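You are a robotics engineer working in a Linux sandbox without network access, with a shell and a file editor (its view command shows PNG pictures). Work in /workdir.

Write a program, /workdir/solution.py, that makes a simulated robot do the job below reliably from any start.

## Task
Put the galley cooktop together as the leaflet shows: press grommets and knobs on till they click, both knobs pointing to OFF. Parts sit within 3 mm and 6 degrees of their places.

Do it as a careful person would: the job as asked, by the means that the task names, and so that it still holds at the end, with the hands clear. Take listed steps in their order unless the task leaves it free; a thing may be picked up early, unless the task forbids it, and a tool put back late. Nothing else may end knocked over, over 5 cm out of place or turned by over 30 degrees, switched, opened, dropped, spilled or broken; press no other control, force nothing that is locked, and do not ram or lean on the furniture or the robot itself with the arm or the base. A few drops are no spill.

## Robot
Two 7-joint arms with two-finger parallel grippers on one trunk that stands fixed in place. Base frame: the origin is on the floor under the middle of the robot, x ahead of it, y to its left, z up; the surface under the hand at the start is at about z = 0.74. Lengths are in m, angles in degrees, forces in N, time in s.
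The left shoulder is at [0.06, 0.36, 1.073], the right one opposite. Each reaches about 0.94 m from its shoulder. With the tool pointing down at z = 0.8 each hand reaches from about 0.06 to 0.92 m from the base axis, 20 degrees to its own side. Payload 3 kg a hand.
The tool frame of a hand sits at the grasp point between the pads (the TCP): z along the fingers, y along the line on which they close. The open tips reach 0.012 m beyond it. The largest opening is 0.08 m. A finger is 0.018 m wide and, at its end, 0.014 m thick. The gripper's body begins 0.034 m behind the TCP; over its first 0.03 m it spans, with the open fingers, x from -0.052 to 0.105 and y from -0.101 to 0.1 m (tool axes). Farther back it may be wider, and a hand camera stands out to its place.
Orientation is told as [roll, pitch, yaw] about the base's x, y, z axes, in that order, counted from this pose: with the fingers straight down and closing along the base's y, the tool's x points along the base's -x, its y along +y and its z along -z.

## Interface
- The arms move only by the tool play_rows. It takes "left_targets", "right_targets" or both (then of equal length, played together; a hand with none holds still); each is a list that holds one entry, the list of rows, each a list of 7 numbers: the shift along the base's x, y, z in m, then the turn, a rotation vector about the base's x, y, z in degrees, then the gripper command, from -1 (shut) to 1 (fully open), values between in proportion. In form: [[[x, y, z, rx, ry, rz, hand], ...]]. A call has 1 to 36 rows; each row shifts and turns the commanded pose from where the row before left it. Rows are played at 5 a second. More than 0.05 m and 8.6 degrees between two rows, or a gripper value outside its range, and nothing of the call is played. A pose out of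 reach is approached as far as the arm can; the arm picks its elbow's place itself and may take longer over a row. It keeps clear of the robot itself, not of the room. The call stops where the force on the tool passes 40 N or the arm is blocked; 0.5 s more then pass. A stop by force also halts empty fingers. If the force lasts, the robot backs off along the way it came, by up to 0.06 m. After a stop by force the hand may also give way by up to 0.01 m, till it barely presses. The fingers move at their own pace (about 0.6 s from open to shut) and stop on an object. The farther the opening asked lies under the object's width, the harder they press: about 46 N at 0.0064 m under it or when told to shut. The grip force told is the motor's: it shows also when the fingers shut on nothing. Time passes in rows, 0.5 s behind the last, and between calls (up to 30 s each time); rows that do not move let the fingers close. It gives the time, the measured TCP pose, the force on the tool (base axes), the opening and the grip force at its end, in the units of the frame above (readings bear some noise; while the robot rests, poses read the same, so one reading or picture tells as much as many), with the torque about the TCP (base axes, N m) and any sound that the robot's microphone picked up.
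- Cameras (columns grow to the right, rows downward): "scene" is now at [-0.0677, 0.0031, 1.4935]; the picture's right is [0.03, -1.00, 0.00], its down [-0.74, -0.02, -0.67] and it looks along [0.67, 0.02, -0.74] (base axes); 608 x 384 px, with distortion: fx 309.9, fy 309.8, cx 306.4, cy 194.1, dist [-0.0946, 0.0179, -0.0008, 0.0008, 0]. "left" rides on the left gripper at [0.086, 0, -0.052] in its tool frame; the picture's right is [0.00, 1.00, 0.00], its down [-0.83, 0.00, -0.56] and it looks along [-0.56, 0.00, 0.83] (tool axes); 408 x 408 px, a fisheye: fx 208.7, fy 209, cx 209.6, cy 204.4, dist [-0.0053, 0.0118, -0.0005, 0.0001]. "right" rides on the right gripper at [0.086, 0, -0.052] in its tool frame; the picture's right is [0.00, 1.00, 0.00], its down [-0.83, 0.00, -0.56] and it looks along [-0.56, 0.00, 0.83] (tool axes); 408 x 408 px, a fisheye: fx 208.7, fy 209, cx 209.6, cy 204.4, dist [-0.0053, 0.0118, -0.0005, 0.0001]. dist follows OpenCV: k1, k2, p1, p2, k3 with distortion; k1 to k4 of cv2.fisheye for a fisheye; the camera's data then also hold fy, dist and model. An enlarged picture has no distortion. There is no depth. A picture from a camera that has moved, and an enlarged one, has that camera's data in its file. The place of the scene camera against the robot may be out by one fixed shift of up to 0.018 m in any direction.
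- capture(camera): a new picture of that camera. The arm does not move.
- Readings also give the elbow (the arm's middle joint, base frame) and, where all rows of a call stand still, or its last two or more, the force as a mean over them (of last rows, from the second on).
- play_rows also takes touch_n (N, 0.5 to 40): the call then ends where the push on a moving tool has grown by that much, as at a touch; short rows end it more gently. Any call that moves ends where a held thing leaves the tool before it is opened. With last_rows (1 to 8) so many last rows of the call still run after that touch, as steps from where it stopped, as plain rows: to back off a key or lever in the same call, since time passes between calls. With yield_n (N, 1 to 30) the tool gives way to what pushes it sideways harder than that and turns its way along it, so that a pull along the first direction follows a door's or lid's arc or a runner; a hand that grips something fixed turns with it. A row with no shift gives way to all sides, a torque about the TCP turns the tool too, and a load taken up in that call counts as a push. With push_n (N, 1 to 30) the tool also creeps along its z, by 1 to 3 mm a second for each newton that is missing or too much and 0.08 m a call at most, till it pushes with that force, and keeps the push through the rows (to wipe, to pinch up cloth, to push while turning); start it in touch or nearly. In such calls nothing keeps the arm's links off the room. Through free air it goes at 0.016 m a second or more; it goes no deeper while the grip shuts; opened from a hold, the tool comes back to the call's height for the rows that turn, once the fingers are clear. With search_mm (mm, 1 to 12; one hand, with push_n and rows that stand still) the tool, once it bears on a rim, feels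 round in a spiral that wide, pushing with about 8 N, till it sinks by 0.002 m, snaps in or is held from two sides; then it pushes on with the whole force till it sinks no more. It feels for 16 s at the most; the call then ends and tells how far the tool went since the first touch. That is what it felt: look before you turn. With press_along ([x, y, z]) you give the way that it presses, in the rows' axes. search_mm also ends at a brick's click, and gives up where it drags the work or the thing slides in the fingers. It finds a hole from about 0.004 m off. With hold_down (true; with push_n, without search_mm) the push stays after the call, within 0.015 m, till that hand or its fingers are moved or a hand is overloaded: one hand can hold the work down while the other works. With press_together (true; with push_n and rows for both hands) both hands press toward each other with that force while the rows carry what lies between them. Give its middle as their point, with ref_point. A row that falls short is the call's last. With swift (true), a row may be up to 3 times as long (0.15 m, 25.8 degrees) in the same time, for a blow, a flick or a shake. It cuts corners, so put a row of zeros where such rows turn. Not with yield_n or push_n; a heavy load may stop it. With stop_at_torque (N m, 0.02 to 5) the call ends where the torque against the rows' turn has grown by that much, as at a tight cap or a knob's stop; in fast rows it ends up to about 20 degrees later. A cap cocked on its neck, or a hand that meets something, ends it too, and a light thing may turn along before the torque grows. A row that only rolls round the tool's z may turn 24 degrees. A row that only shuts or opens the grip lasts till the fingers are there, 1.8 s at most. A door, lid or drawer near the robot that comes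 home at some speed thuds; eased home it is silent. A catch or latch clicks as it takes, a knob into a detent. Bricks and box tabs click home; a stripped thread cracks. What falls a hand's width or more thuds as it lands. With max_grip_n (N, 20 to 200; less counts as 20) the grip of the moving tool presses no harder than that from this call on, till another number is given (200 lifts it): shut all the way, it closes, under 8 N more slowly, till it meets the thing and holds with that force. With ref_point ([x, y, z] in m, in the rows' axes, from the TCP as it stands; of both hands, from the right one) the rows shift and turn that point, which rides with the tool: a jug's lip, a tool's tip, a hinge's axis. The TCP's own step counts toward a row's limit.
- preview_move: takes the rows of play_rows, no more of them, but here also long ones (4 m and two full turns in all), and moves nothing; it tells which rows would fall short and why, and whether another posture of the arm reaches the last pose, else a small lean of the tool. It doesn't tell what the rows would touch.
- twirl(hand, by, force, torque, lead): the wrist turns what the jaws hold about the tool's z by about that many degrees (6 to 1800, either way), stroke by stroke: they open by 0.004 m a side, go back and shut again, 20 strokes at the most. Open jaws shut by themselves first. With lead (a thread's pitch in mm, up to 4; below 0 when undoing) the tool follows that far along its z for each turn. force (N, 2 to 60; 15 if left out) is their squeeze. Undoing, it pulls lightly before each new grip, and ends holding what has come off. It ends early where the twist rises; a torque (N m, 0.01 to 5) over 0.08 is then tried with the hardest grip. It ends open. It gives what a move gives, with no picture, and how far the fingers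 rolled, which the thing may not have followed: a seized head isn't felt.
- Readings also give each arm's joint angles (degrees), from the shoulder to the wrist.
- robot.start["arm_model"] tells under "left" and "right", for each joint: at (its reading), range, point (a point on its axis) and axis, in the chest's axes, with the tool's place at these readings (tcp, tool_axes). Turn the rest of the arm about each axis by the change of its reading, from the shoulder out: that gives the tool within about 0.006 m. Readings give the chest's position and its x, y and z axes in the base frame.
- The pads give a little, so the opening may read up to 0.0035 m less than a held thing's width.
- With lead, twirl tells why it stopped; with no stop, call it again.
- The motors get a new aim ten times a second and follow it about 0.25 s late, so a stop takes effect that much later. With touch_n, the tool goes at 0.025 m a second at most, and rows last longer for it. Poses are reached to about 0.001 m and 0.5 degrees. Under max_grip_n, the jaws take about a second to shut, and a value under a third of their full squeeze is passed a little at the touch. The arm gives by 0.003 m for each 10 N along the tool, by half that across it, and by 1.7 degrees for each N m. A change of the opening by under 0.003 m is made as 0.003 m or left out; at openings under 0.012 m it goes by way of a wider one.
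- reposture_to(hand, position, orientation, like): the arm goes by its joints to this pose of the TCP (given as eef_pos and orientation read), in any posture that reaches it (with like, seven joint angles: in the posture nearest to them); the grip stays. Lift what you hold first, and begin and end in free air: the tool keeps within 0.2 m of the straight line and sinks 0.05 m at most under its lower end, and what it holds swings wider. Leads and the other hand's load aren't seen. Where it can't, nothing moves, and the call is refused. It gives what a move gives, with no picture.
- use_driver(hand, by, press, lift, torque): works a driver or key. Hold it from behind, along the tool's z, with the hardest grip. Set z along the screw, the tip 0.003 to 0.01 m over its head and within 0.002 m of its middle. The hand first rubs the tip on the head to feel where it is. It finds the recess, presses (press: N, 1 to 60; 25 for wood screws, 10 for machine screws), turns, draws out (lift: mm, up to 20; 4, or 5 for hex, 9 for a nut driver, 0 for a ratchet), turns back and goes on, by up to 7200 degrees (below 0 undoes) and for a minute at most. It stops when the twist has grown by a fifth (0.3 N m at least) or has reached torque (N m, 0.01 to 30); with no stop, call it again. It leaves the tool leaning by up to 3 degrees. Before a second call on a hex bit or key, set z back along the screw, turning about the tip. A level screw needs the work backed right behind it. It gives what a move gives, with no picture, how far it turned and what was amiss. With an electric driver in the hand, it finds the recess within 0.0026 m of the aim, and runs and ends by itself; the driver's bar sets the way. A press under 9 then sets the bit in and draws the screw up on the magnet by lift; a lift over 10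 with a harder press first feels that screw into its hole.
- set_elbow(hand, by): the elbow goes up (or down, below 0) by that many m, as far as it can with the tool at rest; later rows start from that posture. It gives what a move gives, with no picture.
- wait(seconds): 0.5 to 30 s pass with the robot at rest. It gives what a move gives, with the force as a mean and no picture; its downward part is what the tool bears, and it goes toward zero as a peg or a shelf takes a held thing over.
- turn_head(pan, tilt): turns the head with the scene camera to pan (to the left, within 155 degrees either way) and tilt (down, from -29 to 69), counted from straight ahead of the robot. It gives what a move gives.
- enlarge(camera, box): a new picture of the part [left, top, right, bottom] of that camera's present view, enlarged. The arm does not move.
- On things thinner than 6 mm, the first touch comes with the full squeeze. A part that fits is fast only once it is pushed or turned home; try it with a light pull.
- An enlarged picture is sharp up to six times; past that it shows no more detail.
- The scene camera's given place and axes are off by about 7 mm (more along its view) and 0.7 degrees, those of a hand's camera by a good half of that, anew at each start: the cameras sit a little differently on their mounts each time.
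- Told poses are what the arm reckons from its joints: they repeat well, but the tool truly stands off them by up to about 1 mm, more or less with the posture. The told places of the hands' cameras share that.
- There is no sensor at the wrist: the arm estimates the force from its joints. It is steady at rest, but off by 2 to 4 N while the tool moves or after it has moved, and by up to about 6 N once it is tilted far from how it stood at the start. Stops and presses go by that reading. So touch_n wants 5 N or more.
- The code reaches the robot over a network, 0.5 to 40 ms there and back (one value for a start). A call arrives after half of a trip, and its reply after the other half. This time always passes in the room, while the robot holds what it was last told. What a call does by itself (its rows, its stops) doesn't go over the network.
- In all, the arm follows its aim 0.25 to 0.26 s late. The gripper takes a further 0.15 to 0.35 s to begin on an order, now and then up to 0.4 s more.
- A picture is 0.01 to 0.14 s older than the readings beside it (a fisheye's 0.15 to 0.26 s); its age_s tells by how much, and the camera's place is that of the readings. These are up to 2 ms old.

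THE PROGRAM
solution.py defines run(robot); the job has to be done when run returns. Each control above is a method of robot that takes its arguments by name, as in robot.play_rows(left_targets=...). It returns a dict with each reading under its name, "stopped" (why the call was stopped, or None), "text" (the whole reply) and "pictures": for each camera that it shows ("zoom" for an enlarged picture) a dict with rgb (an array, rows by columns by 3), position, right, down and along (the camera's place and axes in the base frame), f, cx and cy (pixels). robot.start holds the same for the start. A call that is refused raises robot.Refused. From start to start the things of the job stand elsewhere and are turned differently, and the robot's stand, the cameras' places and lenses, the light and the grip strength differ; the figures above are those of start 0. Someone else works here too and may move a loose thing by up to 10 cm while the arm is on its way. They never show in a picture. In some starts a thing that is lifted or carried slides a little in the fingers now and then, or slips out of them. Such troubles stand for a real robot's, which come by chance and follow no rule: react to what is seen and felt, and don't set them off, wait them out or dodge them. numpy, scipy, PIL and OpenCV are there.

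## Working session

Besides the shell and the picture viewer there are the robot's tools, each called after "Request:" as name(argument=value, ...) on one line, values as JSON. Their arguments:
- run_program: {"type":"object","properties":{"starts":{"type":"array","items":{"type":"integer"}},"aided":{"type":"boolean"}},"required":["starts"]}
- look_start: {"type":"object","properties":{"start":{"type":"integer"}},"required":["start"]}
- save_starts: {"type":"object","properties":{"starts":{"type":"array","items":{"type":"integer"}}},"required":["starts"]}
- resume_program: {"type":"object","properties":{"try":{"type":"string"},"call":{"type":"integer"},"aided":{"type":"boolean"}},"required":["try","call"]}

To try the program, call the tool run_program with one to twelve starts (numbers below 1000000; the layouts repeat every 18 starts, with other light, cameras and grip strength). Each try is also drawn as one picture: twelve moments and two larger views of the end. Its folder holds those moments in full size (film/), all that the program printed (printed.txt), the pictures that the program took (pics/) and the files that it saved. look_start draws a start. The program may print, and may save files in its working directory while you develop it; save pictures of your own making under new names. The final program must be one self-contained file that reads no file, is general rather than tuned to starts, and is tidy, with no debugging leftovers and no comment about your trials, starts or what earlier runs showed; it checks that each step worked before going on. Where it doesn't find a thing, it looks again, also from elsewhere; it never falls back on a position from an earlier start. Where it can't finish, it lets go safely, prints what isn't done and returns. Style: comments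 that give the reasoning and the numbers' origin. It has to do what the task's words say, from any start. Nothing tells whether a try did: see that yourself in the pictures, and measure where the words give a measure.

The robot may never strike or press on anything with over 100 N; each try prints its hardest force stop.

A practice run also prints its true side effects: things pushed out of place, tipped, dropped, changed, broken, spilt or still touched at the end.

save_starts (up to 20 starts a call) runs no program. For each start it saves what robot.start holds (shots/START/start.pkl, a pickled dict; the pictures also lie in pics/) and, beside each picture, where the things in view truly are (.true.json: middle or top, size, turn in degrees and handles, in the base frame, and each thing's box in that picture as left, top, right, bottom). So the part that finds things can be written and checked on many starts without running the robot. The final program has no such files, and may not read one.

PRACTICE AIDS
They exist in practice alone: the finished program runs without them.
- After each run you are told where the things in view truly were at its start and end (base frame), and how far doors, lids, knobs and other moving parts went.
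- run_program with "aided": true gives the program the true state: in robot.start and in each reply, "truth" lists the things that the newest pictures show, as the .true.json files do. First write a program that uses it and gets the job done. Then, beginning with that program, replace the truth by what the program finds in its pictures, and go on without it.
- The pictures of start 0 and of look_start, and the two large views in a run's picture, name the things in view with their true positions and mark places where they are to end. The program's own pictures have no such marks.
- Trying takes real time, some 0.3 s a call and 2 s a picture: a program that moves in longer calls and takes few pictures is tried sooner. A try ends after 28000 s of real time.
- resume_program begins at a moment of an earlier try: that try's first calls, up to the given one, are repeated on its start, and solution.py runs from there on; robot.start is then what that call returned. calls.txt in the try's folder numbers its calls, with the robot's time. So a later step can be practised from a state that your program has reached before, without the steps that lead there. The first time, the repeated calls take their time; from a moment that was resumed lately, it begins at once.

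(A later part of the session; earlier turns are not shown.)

```bash
cd /workdir; ls; cat src/a_geometry.py src/b_shapes.py src/c_kit.py
```

```text
dev
pics
runs
shots
solution.py
src
start0
import cv2
import numpy as np
from scipy import ndimage
from scipy.spatial.transform import Rotation

MM = 0.001
DEG = np.pi / 180
UP = np.array([0.0, 0.0, 1.0])


# ---------------------------------------------------------------------------
# Poses: 4 x 4 matrices, lengths in m, angles in radians
# ---------------------------------------------------------------------------

def pose(at=(0, 0, 0), turn=(0, 0, 0)):
    """The pose with this origin and this rotation vector."""
    T = np.eye(4)
    T[:3, :3] = cv2.Rodrigues(np.array(turn, float))[0]
    T[:3, 3] = at
    return T


def yawed(angle):
    return pose(turn=(0, 0, angle))


def nudged(T, shift, turn=(0, 0, 0)):
    """T shifted, and turned about its own origin, both in the outer frame's axes."""
    new = pose(T[:3, 3] + shift, turn)
    new[:3, :3] = new[:3, :3] @ T[:3, :3]
    return new


def inverse(T):
    return np.linalg.inv(T)


def carry(T, points):
    return np.asarray(points) @ T[:3, :3].T + T[:3, 3]


def unit(v):
    return v / (np.linalg.norm(v, axis=-1, keepdims=True) + 1e-12)


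def angle_between(a, b):
    return np.arccos(np.clip(np.sum(unit(a) * unit(b), axis=-1), -1, 1))


def turn_between(A, B):
    """The rotation vector, in the outer frame's axes, that turns A into B."""
    return Rotation.from_matrix(B[:3, :3] @ A[:3, :3].T).as_rotvec()


def lean_of(axis):
    """The shortest rotation vector that takes the vertical to this axis."""
    side = np.cross(UP, axis) + [1e-9, 0, 0]
    return unit(side) * angle_between(UP, axis)


def wrapped(angle):
    return (angle + np.pi) % (2 * np.pi) - np.pi


# ---------------------------------------------------------------------------
# Shapes: the edges that a camera sees of a thing
# ---------------------------------------------------------------------------

def ring(x, y, z, radius):
    """The corners of a level circle."""
    a = np.linspace(0, 2 * np.pi, 73)
    return np.column_stack([x + radius * np.cos(a), y + radius * np.sin(a), np.full(73, z)])


def rectangle(x0, x1, y0, y1, z):
    return np.array([(x0, y0, z), (x1, y0, z), (x1, y1, z), (x0, y1, z), (x0, y0, z)], float)


def along_line(corners, step):
    """Evenly spaced points on a polyline, with its direction at each."""
    corners = np.asarray(corners, float)
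    legs = np.diff(corners, axis=0)
    run = np.r_[0, np.cumsum(np.linalg.norm(legs, axis=1))]
    count = max(int(round(run[-1] / step)), 1)
    s = (np.arange(count) + 0.5) * run[-1] / count
    leg = np.clip(np.searchsorted(run, s) - 1, 0, len(legs) - 1)
    ways = unit(legs)[leg]
    return corners[leg] + ways * (s - run[leg])[:, None], ways


class Shape:
    """A thing made of turned pieces, boxes and round wires, all given in mm.

    lathes: (x, y, outer, bore), with both profiles as (z, radius) pairs from below.
    boxes:  (low corner, high corner); they only hide what is behind them.
    wires:  (start, end, radius).
    lines:  polylines that show as edges.
    """

    def __init__(self, step, lathes=(), boxes=(), wires=(), lines=()):
        self.step = step * MM
        self.lathes = [(np.array([x, y]) * MM, np.array(outer, float) * MM,
                        np.array(bore or [(0, 0)], float) * MM) for x, y, outer, bore in lathes]
        self.boxes = [np.array(box, float) * MM for box in boxes]
        self.wires = [(*along_line(np.array([a, b]) * MM, self.step), radius * MM)
                      for a, b, radius in wires]
        curves = [np.array(line, float) * MM for line in lines]
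        for middle, outer, bore in self.lathes:
            curves += [ring(*middle, z, radius) for z, radius in (*outer, *bore) if radius > 0]
        samples = [along_line(curve, self.step) for curve in curves]
        self.points = np.vstack([p for p, _ in samples] or [np.zeros((0, 3))])
        self.ways = np.vstack([w for _, w in samples] or [np.zeros((0, 3))])
        self.cloud = np.vstack([self.points] + [p for p, _, _ in self.wires])
        self.middle = (self.cloud.min(0) + self.cloud.max(0)) / 2
        self.radius = np.linalg.norm(self.cloud - self.middle, axis=1).max()

    def hides(self, points, eye):
        """Whether this shape stands between each point and the eye (own frame)."""
        skin = 0.25 * MM                    # so that an edge doesn't hide itself
        rays = unit(eye - points)
        hidden = np.zeros(len(points), bool)
        for low, high in self.boxes:
            a, b = (np.array([low + skin, high - skin])[:, None] - points) / (rays + 1e-12)
            enter, leave = np.minimum(a, b).max(1), np.maximum(a, b).min(1)
            hidden |= leave > np.maximum(enter, 0)
        for middle, outer, bore in self.lathes:
            # Follow each ray through the slab that the turned piece lies in.
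            a, b = (outer[[0, -1], :1] - points[:, 2]) / (rays[:, 2] + 1e-12)
            nearest = np.sum((np.r_[middle, outer[:, 0].mean()] - points) * rays, axis=1)
            size = np.hypot(outer[:, 1].max(), np.ptp(outer[:, 0]) / 2)
            enter = np.maximum(np.maximum(np.minimum(a, b), nearest - size), 0)
            leave = np.minimum(np.maximum(a, b), nearest + size)
            t = enter[:, None] + (leave - enter)[:, None] * np.linspace(0.03, 0.97, 14)
            q = points[:, None] + t[..., None] * rays[:, None]
            r, z = np.hypot(q[..., 0] - middle[0], q[..., 1] - middle[1]), q[..., 2]
            inside = enter[:, None] < leave[:, None]
            for level in (z - skin, z + skin):
                hollow = np.interp(level, *bore.T, left=0, right=0)
                inside = inside & (r < np.interp(level, *outer.T, left=0, right=0) - skin) \
                    & ((hollow == 0) | (r > hollow + skin))
            hidden |= inside.any(1)
        return hidden

    def edges(self, eye):
        """Points and directions of the edges and outlines seen from the eye (own frame)."""
        points, ways = [self.points], [self.ways]
        for middle, outer, _ in self.lathes:
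            offset = eye[:2] - middle
            for (z0, r0), (z1, r1) in zip(outer, outer[1:]):
                if z1 - z0 < 2 * MM:
                    continue
                # The outline of a cone lies where its tangent plane holds the eye.
                cosine = (r0 + (r1 - r0) * (eye[2] - z0) / (z1 - z0)) / (np.hypot(*offset) + 1e-9)
                for side in (-1, 1) if abs(cosine) < 1 else ():
                    a = np.arctan2(offset[1], offset[0]) + side * np.arccos(cosine)
                    spoke = np.array([np.cos(a), np.sin(a)])
                    p, w = along_line([(*(middle + r0 * spoke), z0), (*(middle + r1 * spoke), z1)],
                                      self.step)
                    points.append(p)
                    ways.append(w)
        for p, w, radius in self.wires:
            side = unit(np.cross(w, eye - p)) * radius
            points += [p + side, p - side]
            ways += [w, w]
        points, ways = np.vstack(points), np.vstack(ways)
        seen = ~self.hides(points, eye)
        return points[seen], ways[seen]


# ---------------------------------------------------------------------------
# The kit, in mm, as measured in enlarged pictures. The cooktop's frame has its origin in the
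# middle of the top plate, x from the knobs to the burners, y toward the large burner.
# ---------------------------------------------------------------------------

BURNERS = {"large": (32, 82), "small": (32, -82)}
FOOT = 57.5                                 # a pan support's feet, from its middle in x and y
HOLES = [(x + s * FOOT, y - s * FOOT) for x, y in BURNERS.values() for s in (1, -1)]
SPINDLES = [(-86, 60), (-86, -60)]

COOKTOP = Shape(
    3,
    lathes=[(*BURNERS["large"], [(0, 33), (11, 29)], [(10.9, 14), (11, 14)]),
            (*BURNERS["small"], [(0, 26), (11, 22)], [(10.9, 10), (11, 10)]),
            *[(x, y, [(0, 8), (8.1, 8), (9, 7), (9.01, 3), (19, 3), (20, 2)], None) for x, y in SPINDLES]],
    lines=[rectangle(-125, 125, -170, 170, 0), *[ring(x, y, 0, 5.7) for x, y in HOLES],
           *[ring(x + 28.5, y, 0, 2.5) for x, y in SPINDLES]])
```

```bash
cd /workdir; cat src/d_vision.py; cat dev/common.py dev/truth.py dev/mos.py
```

```text
# ---------------------------------------------------------------------------
# Vision: laying shapes on the edges of a picture
# ---------------------------------------------------------------------------

def camera_pose(picture):
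    """The camera's pose as the robot tells it."""
    T = pose(picture["position"])
    axes = np.column_stack([picture["right"], picture["down"], picture["along"]])
    T[:3, :3] = Rotation.from_matrix(axes).as_matrix()
    return T


class View:
    """An enlarged picture (it has no distortion) with its camera's pose."""

    def __init__(self, picture, mount=np.eye(4), screens=()):
        self.rgb = np.asarray(picture["rgb"], np.float32)
        self.size = np.array(self.rgb.shape[1::-1])
        self.f, self.centre = picture["f"], np.array([picture["cx"], picture["cy"]])
        self.told = camera_pose(picture)
        self.camera = self.told @ mount     # mount: how the camera truly sits against the told pose
        self.screens = list(screens)        # (shape, pose) of what may be in the way
        self.tensors = {}

    def pixels(self, seen):
        """Pixels of points given in the camera's frame."""
        return self.centre + self.f * seen[..., :2] / np.maximum(seen[..., 2:], 1e-3)

    def project(self, points):
        return self.pixels(carry(inverse(self.camera), points))

    def point_at(self, pixel, height):
        """Where a pixel's ray meets the level plane at this height."""
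        ray = self.camera[:3, :3] @ np.r_[(np.asarray(pixel) - self.centre) / self.f, 1]
        return self.camera[:3, 3] + ray * (height - self.camera[2, 3]) / ray[2]

    def scale_at(self, point):
        """Pixels per metre."""
        return self.f / max(carry(inverse(self.camera), point)[2], 0.02)

    def shows(self, pixels, border=2):
        return np.all((pixels > border) & (pixels < self.size - 1 - border), axis=-1)

    def contrast(self, pixels, normals, blur=1.0):
        """The colour step across edges of these normals, as a share of the brightness there."""
        blur = 1.4 ** round(np.log(max(blur, 1.0)) / np.log(1.4))
        if blur not in self.tensors:
            smooth = cv2.GaussianBlur(self.rgb, (0, 0), blur)
            gx, gy = (cv2.Sobel(smooth, cv2.CV_32F, *order) * (blur / 3.2) for order in ((1, 0), (0, 1)))
            self.tensors[blur] = np.dstack([(gx * gx).mean(2), (gx * gy).mean(2), (gy * gy).mean(2),
                                            cv2.blur(smooth.mean(2), (5, 5)) + 25])
        xx, xy, yy, light = np.moveaxis(
            cv2.remap(self.tensors[blur], pixels.astype(np.float32), None, cv2.INTER_LINEAR), -1, 0)
        nx, ny = normals[:, :1], normals[:, 1:]
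        across = np.maximum(nx * nx * xx + 2 * nx * ny * xy + ny * ny * yy, 0)
        step = np.sqrt(across) - 1.5 * np.sqrt(np.maximum(xx + yy - across, 0))
        return np.maximum(step, 0), np.maximum(light, 25)


def outline(shape, view, seen_as):
    """A shape's visible edges: own points, pixels, normals, and the length (m) each stands for.

    seen_as is the shape's pose in the camera's frame.
    """
    points, ways = shape.edges(inverse(seen_as)[:3, 3])
    seen = carry(seen_as, points)
    pixels = view.pixels(seen)
    tangents = view.pixels(carry(seen_as, points + ways * shape.step)) - pixels
    keep = view.shows(pixels) & (seen[:, 2] > 0.02)
    for screen, T in view.screens:
        to_screen = inverse(T) @ view.camera
        keep[keep] = ~screen.hides(carry(to_screen, seen[keep]), to_screen[:3, 3])
    lengths = np.minimum(np.linalg.norm(tangents, axis=1) * seen[:, 2] / view.f, shape.step)
    return points[keep], pixels[keep], unit(tangents[keep, ::-1] * [1, -1]), lengths[keep]


def belief(step, light):
    """0 to 1: how surely a colour step is an edge. Grain and shading stay under some 4 %."""
    share = (step / light) ** 2
    return share / (share + 0.05 ** 2)


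def nearest_edges(view, pixels, normals, reach):
    """For each pixel, the offset along its normal to the likeliest edge, and the belief in it."""
    offsets = np.linspace(-reach, reach, 21)
    step, light = view.contrast(pixels[:, None] + offsets[:, None] * normals[:, None], normals, reach / 7)
    inner = step[:, 1:-1]
    peak = (inner >= step[:, :-2]) & (inner > step[:, 2:])
    sure = belief(inner, light[:, 1:-1]) * peak
    best = np.argmax(sure * inner ** 0.3 * np.exp(-1.5 * (offsets[1:-1] / reach) ** 2), axis=1)
    row = np.arange(len(pixels))
    a, b, c = (step[row, best + k] for k in range(3))
    between = np.clip(0.5 * (a - c) / np.minimum(a - 2 * b + c, -1e-6), -0.5, 0.5)
    return offsets[best + 1] + between * reach / 10, sure[row, best]


def settle(pairs, seen_as, spread, reaches):
    """Robust least squares of shapes' edges on pictures' edges.

    pairs are (shape, view). seen_as(x) gives each shape's pose in its camera's frame for the
    unknowns x, which start at zero and are expected within spread. Each round looks for edges
    within the next of reaches (m). Returns x.
    """
    spread = np.array(spread, float)
    x = np.zeros(len(spread))
    for reach in reaches:
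        matches = []
        for k, ((shape, view), T) in enumerate(zip(pairs, seen_as(x))):
            points, pixels, normals, lengths = outline(shape, view, T)
            if len(points) < 3:
                continue
            scale = view.f / np.median(carry(T, points)[:, 2])
            span = max(reach * scale, 2.5)
            offsets, sure = nearest_edges(view, pixels, normals, span)
            # Neighbouring points err together: 4 mm of edge count as one measurement.
            noise = max(0.12 * span, 0.08 * MM * scale)
            matches.append((k, view, points, normals / noise, pixels + offsets[:, None] * normals,
                            sure * lengths / (4 * MM)))
        if not matches:
            break

        def misfit(values):
            poses = seen_as(values)
            return np.concatenate([np.sum((view.pixels(carry(poses[k], points)) - found) * normals, axis=1)
                                   for k, view, points, normals, found, _ in matches])

        weights, errors = np.concatenate([match[-1] for match in matches]), misfit(x)
        slopes = np.column_stack([(misfit(x + 1e-5 * e) - errors) / 1e-5 for e in np.eye(len(x))])
        change = np.zeros(len(x))
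        for width in (5, 3, 2, 2):
            trust = weights / (1 + ((errors + slopes @ change) / width) ** 2) ** 2
            change = -np.linalg.solve(slopes.T * trust @ slopes + np.diag(spread ** -2),
                                      slopes.T * trust @ errors + x / spread ** 2)
        x += change
    return x


def fit(shape, T, views, spread, reaches, axes=np.eye(3)):
    """The pose near T that lays the shape on the views' edges.

    spread: how far it may shift along (mm) and turn about (degrees) the given axes.
    """
    middle = carry(T, shape.middle)
    cameras = [inverse(view.camera) for view in views]

    def moved(x):
        return pose(middle + axes @ x[:3], axes @ x[3:]) @ pose(-middle) @ T

    return moved(settle([(shape, view) for view in views], lambda x: [c @ moved(x) for c in cameras],
                        np.array(spread) * ([MM] * 3 + [DEG] * 3), np.array(reaches) * MM))


def support(shape, T, views):
    """The length (m) of the shape's edges that the views bear out, and the length in view."""
    found = total = 0.0
    for view in views:
        _, pixels, normals, lengths = outline(shape, view, inverse(view.camera) @ T)
        if len(pixels):
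            slack = max(0.35 * MM * view.scale_at(carry(T, shape.middle)), 0.9)
            offsets, sure = nearest_edges(view, pixels, normals, 2.5 * slack)
            found += np.sum(lengths * sure * np.exp(-0.5 * (offsets / slack) ** 2))
            total += lengths.sum()
    return found, total


import pickle,sys,glob,time
sys.path.insert(0,'/workdir/dev')
from mos import mos
def load(*names):
    g={}
    exec(compile(''.join(open(f).read() for f in sorted(glob.glob('/workdir/src/*.py')) if not names or f.split('/')[-1][0] in names),'src','exec'),g)
    return g
def draw(g,view,items,scale=2,crop=None):
    import cv2,numpy as np
    im=cv2.resize(view.rgb.astype('u1')[...,::-1],None,fx=scale,fy=scale,interpolation=cv2.INTER_CUBIC)
    for shape,T in items:
        _,px,_,_=g['outline'](shape,view,g['inverse'](view.camera)@T)
        for p in px: cv2.circle(im,tuple(int(round(v*16)) for v in (p+0.5)*scale-0.5),12,(0,255,0),-1,cv2.LINE_AA,4)
    return im
import json,glob,pickle,sys
def truth(s):
    seen={}
    for f in sorted(glob.glob(f'/workdir/shots/{s}/pics/*.true.json')):
        for t in json.load(open(f))['things']:
            seen[(t['name'],tuple(t.get('centre',[])))]=t
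    return sorted(seen.values(),key=lambda t:t['name'])
if __name__=='__main__':
    for s in range(18):
        print('---',s)
        st=pickle.load(open(f'/workdir/shots/{s}/start.pkl','rb'))
        print(st['left_eef_pos'],st['left_orientation'],st['right_eef_pos'],st['right_orientation'],st['text'].split('\n')[-1])
        for t in truth(s):
            if t['name'] in('cooktop body','cooktop kit board','galley cooktop leaflet','pan support') or t['tilt']>0 or s<0:
                print('  ',t['name'],t['centre'],t['size'],t['yaw'],t['tilt'],{k:v for k,v in t.items() if k not in('name','centre','size','yaw','tilt','box','foot_top_z')})
        print('   n',len(truth(s)), set(t['name'] for t in truth(s)) - {'pan support','large burner crown','large burner disc','small burner crown','small burner disc','knob bezel','rubber grommet','cooktop knob','cooktop body','cooktop kit board','galley cooktop leaflet'})
import cv2,numpy as np,sys
def mos(files,out,cols=4,scale=1):
    ims=[cv2.imread(f) if isinstance(f,str) else f for f in files]
    ims=[cv2.resize(i,None,fx=scale,fy=scale,interpolation=cv2.INTER_CUBIC) if scale!=1 else i for i in ims]
    h=max(i.shape[0] for i in ims); w=max(i.shape[1] for i in ims)
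    rows=(len(ims)+cols-1)//cols
    m=np.zeros((rows*h,cols*w,3),np.uint8)
    for k,i in enumerate(ims):
        m[k//cols*h:k//cols*h+i.shape[0],k%cols*w:k%cols*w+i.shape[1]]=i
        if isinstance(files[k],str): cv2.putText(m,files[k].split('/')[-1][:-4],(k%cols*w+3,k//cols*h+14),0,0.5,(0,255,0),1)
    cv2.imwrite(out,m)
if __name__=='__main__':
    mos(sys.argv[3:],sys.argv[1],int(sys.argv[2]))
```

```bash
cd /workdir; cat dev/dims.py dev/he.py dev/explib.py; cat solution.py | head -120
```

```text
from common import *
g=load('a','b','d'); globals().update(g)
def body(d):
    lathes=[(d['bx'],d['by'],[(0,d['lr0']),(d['bh'],d['lr1'])],[(d['bh']-d['bc'],d['lb']),(d['bh'],d['lb']+d['bc'])]),
            (d['bx'],-d['by'],[(0,d['sr0']),(d['bh'],d['sr1'])],[(d['bh']-d['bc'],d['sb']),(d['bh'],d['sb']+d['bc'])])]
    for s in(1,-1): lathes.append((d['kx'],s*d['ky'],[(0,d['cr']),(d['ch']-d['cc'],d['cr']),(d['ch'],d['cr']-d['cc']),(d['ch']+.01,d['sr']),(d['sh']-d['sc'],d['sr']),(d['sh'],d['sr']-d['sc'])],None))
    lines=[rectangle(-125,125,-170,170,0)]+[ring(d['bx']+s*d['hd'],y-s*d['hd'],0,d['hr']) for s in(1,-1) for y in(d['by'],-d['by'])]+[ring(d['dx'],s*d['ky'],0,d['dr']) for s in (1,-1)]
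    return Shape(2,lathes,lines=lines)
d=dict(bx=30,by=80,lr0=32,lr1=29,sr0=25,sr1=22,bh=10,bc=1,lb=12.5,sb=9,kx=-88,ky=60,cr=7.5,ch=9,cc=1,sr=3,sh=20,sc=1,hd=57,hr=6,dx=-60,dr=2.3)
def optimize(make,d,keys,pairs_of,spread,reaches):
    """alternate: pose settle, then dims by numeric normal-offset LSQ"""
    x=np.zeros(len(spread))
    for reach in reaches:
        sh=make(d); views,seen=pairs_of
        x0=x.copy(); x=x0+settle([(sh,v) for v in views],lambda y:seen(x0+y),spread,[reach*MM]*2)
        from scipy.spatial import cKDTree
        Js=[];Es=[];Ws=[]
        alt=[make(dict(d,**{k:d[k]+0.02})) for k in keys]
        for i,(v,T) in enumerate(zip(views,seen(x))):
            p,px,n,l=outline(sh,v,T)
            if len(p)<3: continue
            sc=v.f/np.median(carry(T,p)[:,2]); span=max(reach*MM*sc,2.5); off,sure=nearest_edges(v,px,n,span)
            J=[]
            for a in alt:
                q,_=a.edges(inverse(T)[:3,3]); dist,j=cKDTree(q).query(p); J.append(np.where(dist<0.4*MM,np.sum((v.pixels(carry(T,q[j]))-px)*n,1)/0.02,0))
            for e in np.eye(len(x)): J.append(np.sum((v.pixels(carry(seen(x+1e-5*e)[i],p))-px)*n,1)/1e-5)
            Js.append(np.array(J).T);Es.append(-off);Ws.append(sure*l/0.004)
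        J=np.vstack(Js);E=np.concatenate(Es);W=np.concatenate(Ws); c=np.zeros(J.shape[1])
        for w in(3,2,1,1):
            t=W/(1+((E+J@c)/w)**2)**2; c=-np.linalg.solve(J.T*t@J+np.diag(np.r_[np.full(len(keys),1.),np.array(spread)**-2.]),J.T*t@E)
        for k,v in zip(keys,c): d[k]+=v
        x=x+c[len(keys):]
    print({k:round(float(d[k]),2) for k in keys},'rms px',np.sqrt(np.average((E+J@c)**2,weights=t)).round(2))
    return x
if __name__=='__main__':
    views=[View(pickle.load(open(f,'rb'))) for f in sorted(glob.glob('/workdir/runs/005_start3/body*.pkl'))]
    T0=pose((0.46,0.03,0.797))
    def seen(x): 
        T=nudged(T0,x[:3],(0,0,x[3])); m=pose(x[4:7],x[7:10]); return [inverse(v.told@m)@T for v in views]
    sp=[.01,.01,.01,.02,.005,.005,.005,.01,.01,.01]
    x=settle([(body(d),v) for v in views],seen,sp,np.array([8,8,5,4,3,2])*MM); print(x*1000)
    x0=x; x=x0+optimize(body,d,list(d),(views,lambda y:seen(x0+y)),sp,[2,2,1.5,1,1,.7,.7]); print((x*1000).round(2))
    m=pose(x[4:7],x[7:10]); T=nudged(T0,x[:3],(0,0,x[3])); pickle.dump((m,T),open('/workdir/dev/cal3.pkl','wb'))
    for v in views: v.camera=v.told@m
    for v in views[::4]: print(((inverse(T)@fit(body(d),T,[v],[2,2,2,.5,.5,.5],[1,1,.7]))[:3,3]*1000).round(2))
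    vs=[View(pickle.load(open(f'/workdir/runs/004_start3/{n}.pkl','rb')),m) for n in('shaft','sbase','hole')]+[views[i] for i in(1,7,19)]
    mos([draw(g,v,[(body(d),fit(body(d),T,[v],[2,2,.2,.01,.01,.01],[2,1,1,.7]))],1.5) for v in vs],'/workdir/dev/m.png',3)
from common import *
g=load('a','b','c','d'); globals().update(g)
from scipy.optimize import least_squares
from truth import truth
np.set_printoptions(suppress=True,precision=2,linewidth=200)
def vec(T): return np.r_[T[:3,3]*1000,Rotation.from_matrix(T[:3,:3]).as_rotvec()*1000]
m,T=pickle.load(open('cal3.pkl','rb'))
for k in range(7):
    vs=[View(pickle.load(open(f,'rb')),m) for f in sorted(glob.glob(f'/workdir/runs/005_start3/body{k}*.pkl'))]
    Tk=fit(COOKTOP,T,vs,[5,5,5,2,2,2],[2,1,1,.7])
    true_cam=pose((0.46,0.03,0.797))@inverse(Tk)@vs[0].camera
    print(k,vec(inverse(vs[0].told)@true_cam))
for s in (1,5,9,11,12,17):
    d=pickle.load(open(f'/workdir/runs/007_start{s}/data.pkl','rb'))
    B=[t for t in truth(s) if t['name']=='cooktop body'][0]['centre']; T0=pose((B[0],B[1],0.797))
    for side in('right','left'):
        for i in(0,2,3):
            v=View(d[side][i]); Tk=T0
            for r in([10,10,8,6],[4,3,2,1,1]): Tk=fit(COOKTOP,Tk,[v],[6,6,6,1,1,1],r)
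            print(s,side,vec(inverse(v.told)@T0@inverse(Tk)@v.camera),np.array(support(COOKTOP,Tk,[v])))
import numpy as np, cv2, time, pickle
from scipy.spatial.transform import Rotation as Rot
R0=np.diag([-1.,1.,-1.])
def rpy(r,p,y): return Rot.from_euler('xyz',[r,p,y],degrees=True).as_matrix()@R0
class Arm:
    def __init__(s,robot,side):
        s.robot=robot; s.side=side; s.g=robot.start[side+'_gripper_width']/0.04-1; s.g=min(1,s.g); s.read(robot.start); s.cp=s.p.copy(); s.cR=s.R.copy()
    def read(s,r):
        s.r=r; s.p=np.array(r[s.side+'_eef_pos'],float); s.R=rpy(*r[s.side+'_orientation'])
        s.w=r[s.side+'_gripper_width']; s.f=np.array(r[s.side+'_contact_force']); s.q=r[s.side+'_joint angles']
    def rows(s,rows,**k):
        r=s.robot.play_rows(**{s.side+'_targets':[[list(map(float,x)) for x in rows]]},**k); s.read(r)
        for x in rows: s.cp=s.cp+np.array(x[:3]); s.cR=Rot.from_rotvec(x[3:6],degrees=True).as_matrix()@s.cR
        if r['stopped']: print('STOP',r['stopped'])
        if r['stopped'] or 'push_n' in k: s.cp=s.p.copy(); s.cR=s.R.copy()
        return r
    def move(s,p=None,R=None,w=None,step=0.04,astep=8,**k):
        if w is not None: s.g=w/0.04-1
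        d=np.zeros(3) if p is None else np.array(p)-s.cp
        rv=np.zeros(3) if R is None else Rot.from_matrix(R@s.cR.T).as_rotvec(degrees=True)
        n=max(1,int(np.ceil(max(np.linalg.norm(d)/step,np.linalg.norm(rv)/astep))))
        rows=[[*(d/n),*(rv/n),s.g]]*n+[[0]*6+[s.g]]
        for i in range(0,len(rows),36):
            r=s.rows(rows[i:i+36],**k)
            if r['stopped']: break
        return r
    def cam(s):
        return s.p+s.R@np.array([0.086,0,-0.052]), s.R@np.array([[0,1,0],[-0.8274,0,-0.5617],[-0.5617,0,0.8274]]).T
    def zoom(s,P,half,name=None):
        c,C=s.cam(); v=C.T@(np.array(P)-c); d=np.linalg.norm(v); th=np.arccos(v[2]/d); r=np.hypot(v[0],v[1])+1e-9
        pic=s.robot.start['pictures'].get(s.side) or dict(cx=209,cy=204,f=209)
        u=pic['cx']+pic['f']*th*v[0]/r; w=pic['cy']+pic['f']*th*v[1]/r; h=max(pic['f']*half/d,12)
        box=[int(max(0,u-h)),int(max(0,w-h)),int(min(408,u+h)),int(min(408,w+h))]
        r=s.robot.enlarge(camera=s.side,box=box); z=r['pictures']['zoom']
        if name:
            cv2.imwrite(name+'.png',z['rgb'][...,::-1]); pickle.dump(dict(z,tool=(s.p,s.R),truth=r.get('truth'),box=box),open(name+'.pkl','wb'))
        return z
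    def aim(s,P,dist,yaw=0,pitch=0):
        R=rpy(0,pitch,yaw); c=np.array(P)-dist*(R@np.array([-0.5617,0,0.8274]))
        s.move(c-R@np.array([0.086,0,-0.052]),R)
import numpy as np, cv2, time, pickle
from scipy.spatial.transform import Rotation as Rot
R0=np.diag([-1.,1.,-1.])
def rpy(r,p,y): return Rot.from_euler('xyz',[r,p,y],degrees=True).as_matrix()@R0
class Arm:
    def __init__(s,robot,side):
        s.robot=robot; s.side=side; s.g=robot.start[side+'_gripper_width']/0.04-1; s.g=min(1,s.g); s.read(robot.start); s.cp=s.p.copy(); s.cR=s.R.copy()
    def read(s,r):
        s.r=r; s.p=np.array(r[s.side+'_eef_pos'],float); s.R=rpy(*r[s.side+'_orientation'])
        s.w=r[s.side+'_gripper_width']; s.f=np.array(r[s.side+'_contact_force']); s.q=r[s.side+'_joint angles']
    def rows(s,rows,**k):
        r=s.robot.play_rows(**{s.side+'_targets':[[list(map(float,x)) for x in rows]]},**k); s.read(r)
        for x in rows: s.cp=s.cp+np.array(x[:3]); s.cR=Rot.from_rotvec(x[3:6],degrees=True).as_matrix()@s.cR
        if r['stopped']: print('STOP',r['stopped'])
        if r['stopped'] or 'push_n' in k: s.cp=s.p.copy(); s.cR=s.R.copy()
        return r
    def move(s,p=None,R=None,w=None,step=0.04,astep=8,**k):
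        if w is not None: s.g=w/0.04-1
        d=np.zeros(3) if p is None else np.array(p)-s.cp
        rv=np.zeros(3) if R is None else Rot.from_matrix(R@s.cR.T).as_rotvec(degrees=True)
        n=max(1,int(np.ceil(max(np.linalg.norm(d)/step,np.linalg.norm(rv)/astep))))
        rows=[[*(d/n),*(rv/n),s.g]]*n+[[0]*6+[s.g]]
        for i in range(0,len(rows),36):
            r=s.rows(rows[i:i+36],**k)
            if r['stopped']: break
        return r
    def cam(s):
        return s.p+s.R@np.array([0.086,0,-0.052]), s.R@np.array([[0,1,0],[-0.8274,0,-0.5617],[-0.5617,0,0.8274]]).T
    def zoom(s,P,half,name=None):
        c,C=s.cam(); v=C.T@(np.array(P)-c); d=np.linalg.norm(v); th=np.arccos(v[2]/d); r=np.hypot(v[0],v[1])+1e-9
        pic=s.robot.start['pictures'].get(s.side) or dict(cx=209,cy=204,f=209)
        u=pic['cx']+pic['f']*th*v[0]/r; w=pic['cy']+pic['f']*th*v[1]/r; h=max(pic['f']*half/d,12)
        box=[int(max(0,u-h)),int(max(0,w-h)),int(min(408,u+h)),int(min(408,w+h))]
        r=s.robot.enlarge(camera=s.side,box=box); z=r['pictures']['zoom']
        if name:
            cv2.imwrite(name+'.png',z['rgb'][...,::-1]); pickle.dump(dict(z,tool=(s.p,s.R),truth=r.get('truth'),box=box),open(name+'.pkl','wb'))
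        return z
    def aim(s,P,dist,yaw=0,pitch=0):
        R=rpy(0,pitch,yaw); c=np.array(P)-dist*(R@np.array([-0.5617,0,0.8274]))
        s.move(c-R@np.array([0.086,0,-0.052]),R)
def run(robot):
    R=Arm(robot,'right'); L=Arm(robot,'left'); t=time.time(); data={}
    T={x['name']:x for x in robot.start['truth']}
    B=np.array(T['cooktop body']['centre']); B[2]=0.797
    def both(pl,pr):
        dl=np.array(pl)-L.cp; dr=np.array(pr)-R.cp; n=int(max(np.linalg.norm(dl),np.linalg.norm(dr))/0.048)+1
        r=robot.play_rows(left_targets=[[[*map(float,dl/n),0,0,0,1]]*n],right_targets=[[[*map(float,dr/n),0,0,0,1]]*n]); L.read(r); R.read(r); L.cp=np.array(pl,float); R.cp=np.array(pr,float)
        print(r['text'])
    both([0.36,0.72,1.1],[0.36,-0.72,1.1])
    r=robot.turn_head(pan=4,tilt=53); print(r['text'][-200:], r['pictures'].keys())
    s=robot.capture(camera='scene')['pictures']['scene']; data['scene']=s
    def px(P):
        v=np.array([s['right'],s['down'],s['along']])@(np.array(P)-s['position']); x=v[:2]/v[2]; r2=x@x; x=x*(1+s['dist'][0]*r2+s['dist'][1]*r2*r2); return x*s['f']+[s['cx'],s['cy']]
    def zs(x0,x1,y0,y1):
        u=np.array([px([B[0]+x,B[1]+y,z]) for x in(x0,x1) for y in (y0,y1) for z in (0.74,0.8)])
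        r=robot.enlarge(camera='scene',box=[float(max(0,u[:,0].min())),float(max(0,u[:,1].min())),float(min(608,u[:,0].max())),float(min(384,u[:,1].max()))])
        data.setdefault('truth',[]).append(r.get('truth')); return r['pictures']['zoom']
    data['tiles']=[zs(x0,x1,y0,y1) for x0,x1 in((-0.22,0.05),(-0.01,0.26)) for y0,y1 in((-0.54,-0.14),(-0.2,0.2),(0.14,0.54))]
    data['body']=zs(-0.14,0.14,-0.19,0.19); data['leaf']=zs(0.2,0.75,-0.35,0.35)
    print('survey',time.time()-t)
    for A,sg in((R,-1),(L,1)):
        vs=[]
        for yaw in ((0,90,180) if sg<0 else (0,-90,-180)):
            if yaw==0: A.move([B[0]-0.02,B[1]+sg*0.06,0.95],rpy(0,0,0),step=0.048)
            else: A.rows([[0,0,0,0,0,np.sign(yaw)*22.5,A.g]]*4+[[0]*6+[A.g]])
            print(A.side,yaw,A.p,A.q,A.r['clock'],A.r['stopped'],[k for k in A.r if 'allow' in k and print(A.r[k])])
            z=A.zoom([B[0]-0.02,B[1]+sg*0.06,B[2]],0.13); vs.append(dict(z,tool=(A.p,A.R),w=A.w))
            if yaw==0:
                z=A.zoom(A.p,0.062); vs.append(dict(z,tool=(A.p,A.R),w=A.w))
        data[A.side]=vs
        if sg<0: A.move([0.4,-0.5,1.0],step=0.048)
    pickle.dump(data,open('data.pkl','wb')); print('all',time.time()-t)
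```

```bash
cd /workdir; ls runs runs/004_start3 runs/006_start3 runs/007_start1; python dev/mos.py dev/m.png 4 runs/004_start3/{gside,gup,knob,bezel,sdisc,scrown,lcrown,ldisc,shaft,sbase,hole,sup}.png; cat shots/3/pics/000_scene.true.json | head -c 3000
```

```text
runs:
002_start1
003_start3
004_start3
005_start3
006_start3
007_start1
007_start11
007_start12
007_start17
007_start5
007_start9

runs/004_start3:
bezel.pkl
bezel.png
calls.txt
film
film.png
gside.pkl
gside.png
gup.pkl
gup.png
hole.pkl
hole.png
knob.pkl
knob.png
lcrown.pkl
lcrown.png
ldisc.pkl
ldisc.png
pics
printed.txt
sbase.pkl
sbase.png
scrown.pkl
scrown.png
sdisc.pkl
sdisc.png
shaft.pkl
shaft.png
solution.py
sup.pkl
sup.png

runs/006_start3:
bezel_a.pkl
bezel_a.png
bezel_b.pkl
bezel_b.png
bezel_own.pkl
bezel_own.png
calls.txt
film
film.png
grommet_a.pkl
grommet_a.png
grommet_b.pkl
grommet_b.png
grommet_own.pkl
grommet_own.png
knob_a.pkl
knob_a.png
knob_b.pkl
knob_b.png
knob_own.pkl
knob_own.png
lcrown_a.pkl
lcrown_a.png
lcrown_b.pkl
lcrown_b.png
lcrown_own.pkl
lcrown_own.png
pics
printed.txt
scrown_a.pkl
scrown_a.png
scrown_b.pkl
scrown_b.png
scrown_own.pkl
scrown_own.png
sdisc_a.pkl
sdisc_a.png
sdisc_b.pkl
sdisc_b.png
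sdisc_own.pkl
sdisc_own.png
solution.py

runs/007_start1:
calls.txt
data.pkl
film
film.png
pics
printed.txt
solution.py
{"time_s": 0.0, "things": [{"name": "pan support", "centre": [0.376, 0.409, 0.768], "size": [0.122, 0.122, 0.047], "yaw": 30.0, "tilt": 4, "foot_top_z": [0.74, 0.796], "box": [131, 182, 186, 238]}, {"name": "pan support", "centre": [0.554, 0.402, 0.772], "size": [0.122, 0.122, 0.047], "yaw": 88.0, "tilt": 0, "foot_top_z": [0.749, 0.796], "box": [149, 138, 202, 178]}, {"name": "large burner crown", "centre": [0.593, -0.284, 0.759], "size": [0.058, 0.058, 0.021], "yaw": 135.0, "tilt": 0, "foot_top_z": [0.749, 0.77], "box": [394, 144, 415, 161]}, {"name": "large burner disc", "centre": [0.644, -0.379, 0.753], "size": [0.058, 0.058, 0.015], "yaw": -120.0, "tilt": 23, "foot_top_z": [0.731, 0.776], "box": [421, 138, 440, 148]}, {"name": "small burner crown", "centre": [0.512, -0.2, 0.759], "size": [0.044, 0.044, 0.021], "yaw": -124.0, "tilt": 0, "foot_top_z": [0.749, 0.77], "box": [371, 165, 387, 181]}, {"name": "small burner disc", "centre": [0.475, -0.295, 0.756], "size": [0.044, 0.044, 0.015], "yaw": -90.0, "tilt": 0, "foot_top_z": [0.749, 0.764], "box": [406, 178, 422, 192]}, {"name": "knob bezel", "centre": [0.405, -0.205, 0.753], "size": [0.044, 0.044, 0.008], "yaw": -90.0, "tilt": 0, "foot_top_z": [0.749, 0.757], "box": [376, 199, 393, 214]}, {"name": "knob bezel", "centre": [0.405, -0.29, 0.753], "size": [0.044, 0.044, 0.008], "yaw": -90.0, "tilt": 0, "foot_top_z": [0.749, 0.757], "box": [408, 199, 424, 215]}, {"name": "rubber grommet", "centre": [0.333, -0.389, 0.758], "size": [0.017, 0.017, 0.018], "yaw": -91.0, "tilt": 0, "foot_top_z": [0.749, 0.767], "box": [455, 225, 463, 233]}, {"name": "rubber grommet", "centre": [0.409, -0.419, 0.748], "size":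 [0.017, 0.017, 0.018], "yaw": -28.0, "tilt": 90, "foot_top_z": [0.738, 0.759], "box": [458, 205, 465, 211]}, {"name": "rubber grommet", "centre": [0.422, -0.334, 0.757], "size": [0.017, 0.017, 0.018], "yaw": 170.0, "tilt": 90, "foot_top_z": [0.747, 0.768], "box": [427, 198, 435, 204]}, {"name": "rubber grommet", "centre": [0.657, -0.283, 0.749], "size": [0.017, 0.017, 0.018], "yaw": -168.0, "tilt": 0, "foot_top_z": [0.74, 0.758], "box": [397, 137, 403, 144]}, {"name": "cooktop knob", "centre": [0.296, 0.102, 0.759], "size": [0.034, 0.034, 0.026], "yaw": 111.0, "tilt": 25, "foot_top_z": [0.738, 0.78], "box": [260, 232, 274, 245]}, {"name": "cooktop knob", "centre": [0.335, -0.29, 0.762], "size": [0.034, 0.034, 0.026], "yaw": -125.0, "tilt": 0, "foot_top_z": [0.749, 0.775], "box": [413, 220, 428, 236]}, {"name": "galley cooktop leaflet", "centre": [0.794, 0.011, 0.873], "size": [0.42, 0.193, 0.265], "yaw": -90.0, "tilt": 0, "foot_top_z": [0.74, 1.005], "box": [237, 31, 382, 133]}, {"name": "cooktop body", "centre": [0.46, 0.03, 0.783], "size": [0.34, 0.25, 0.068], "yaw": -90.0, "tilt": 0, "foot_top_z": [0.749, 0.817], "box": [228, 144, 365, 224]}]}
```

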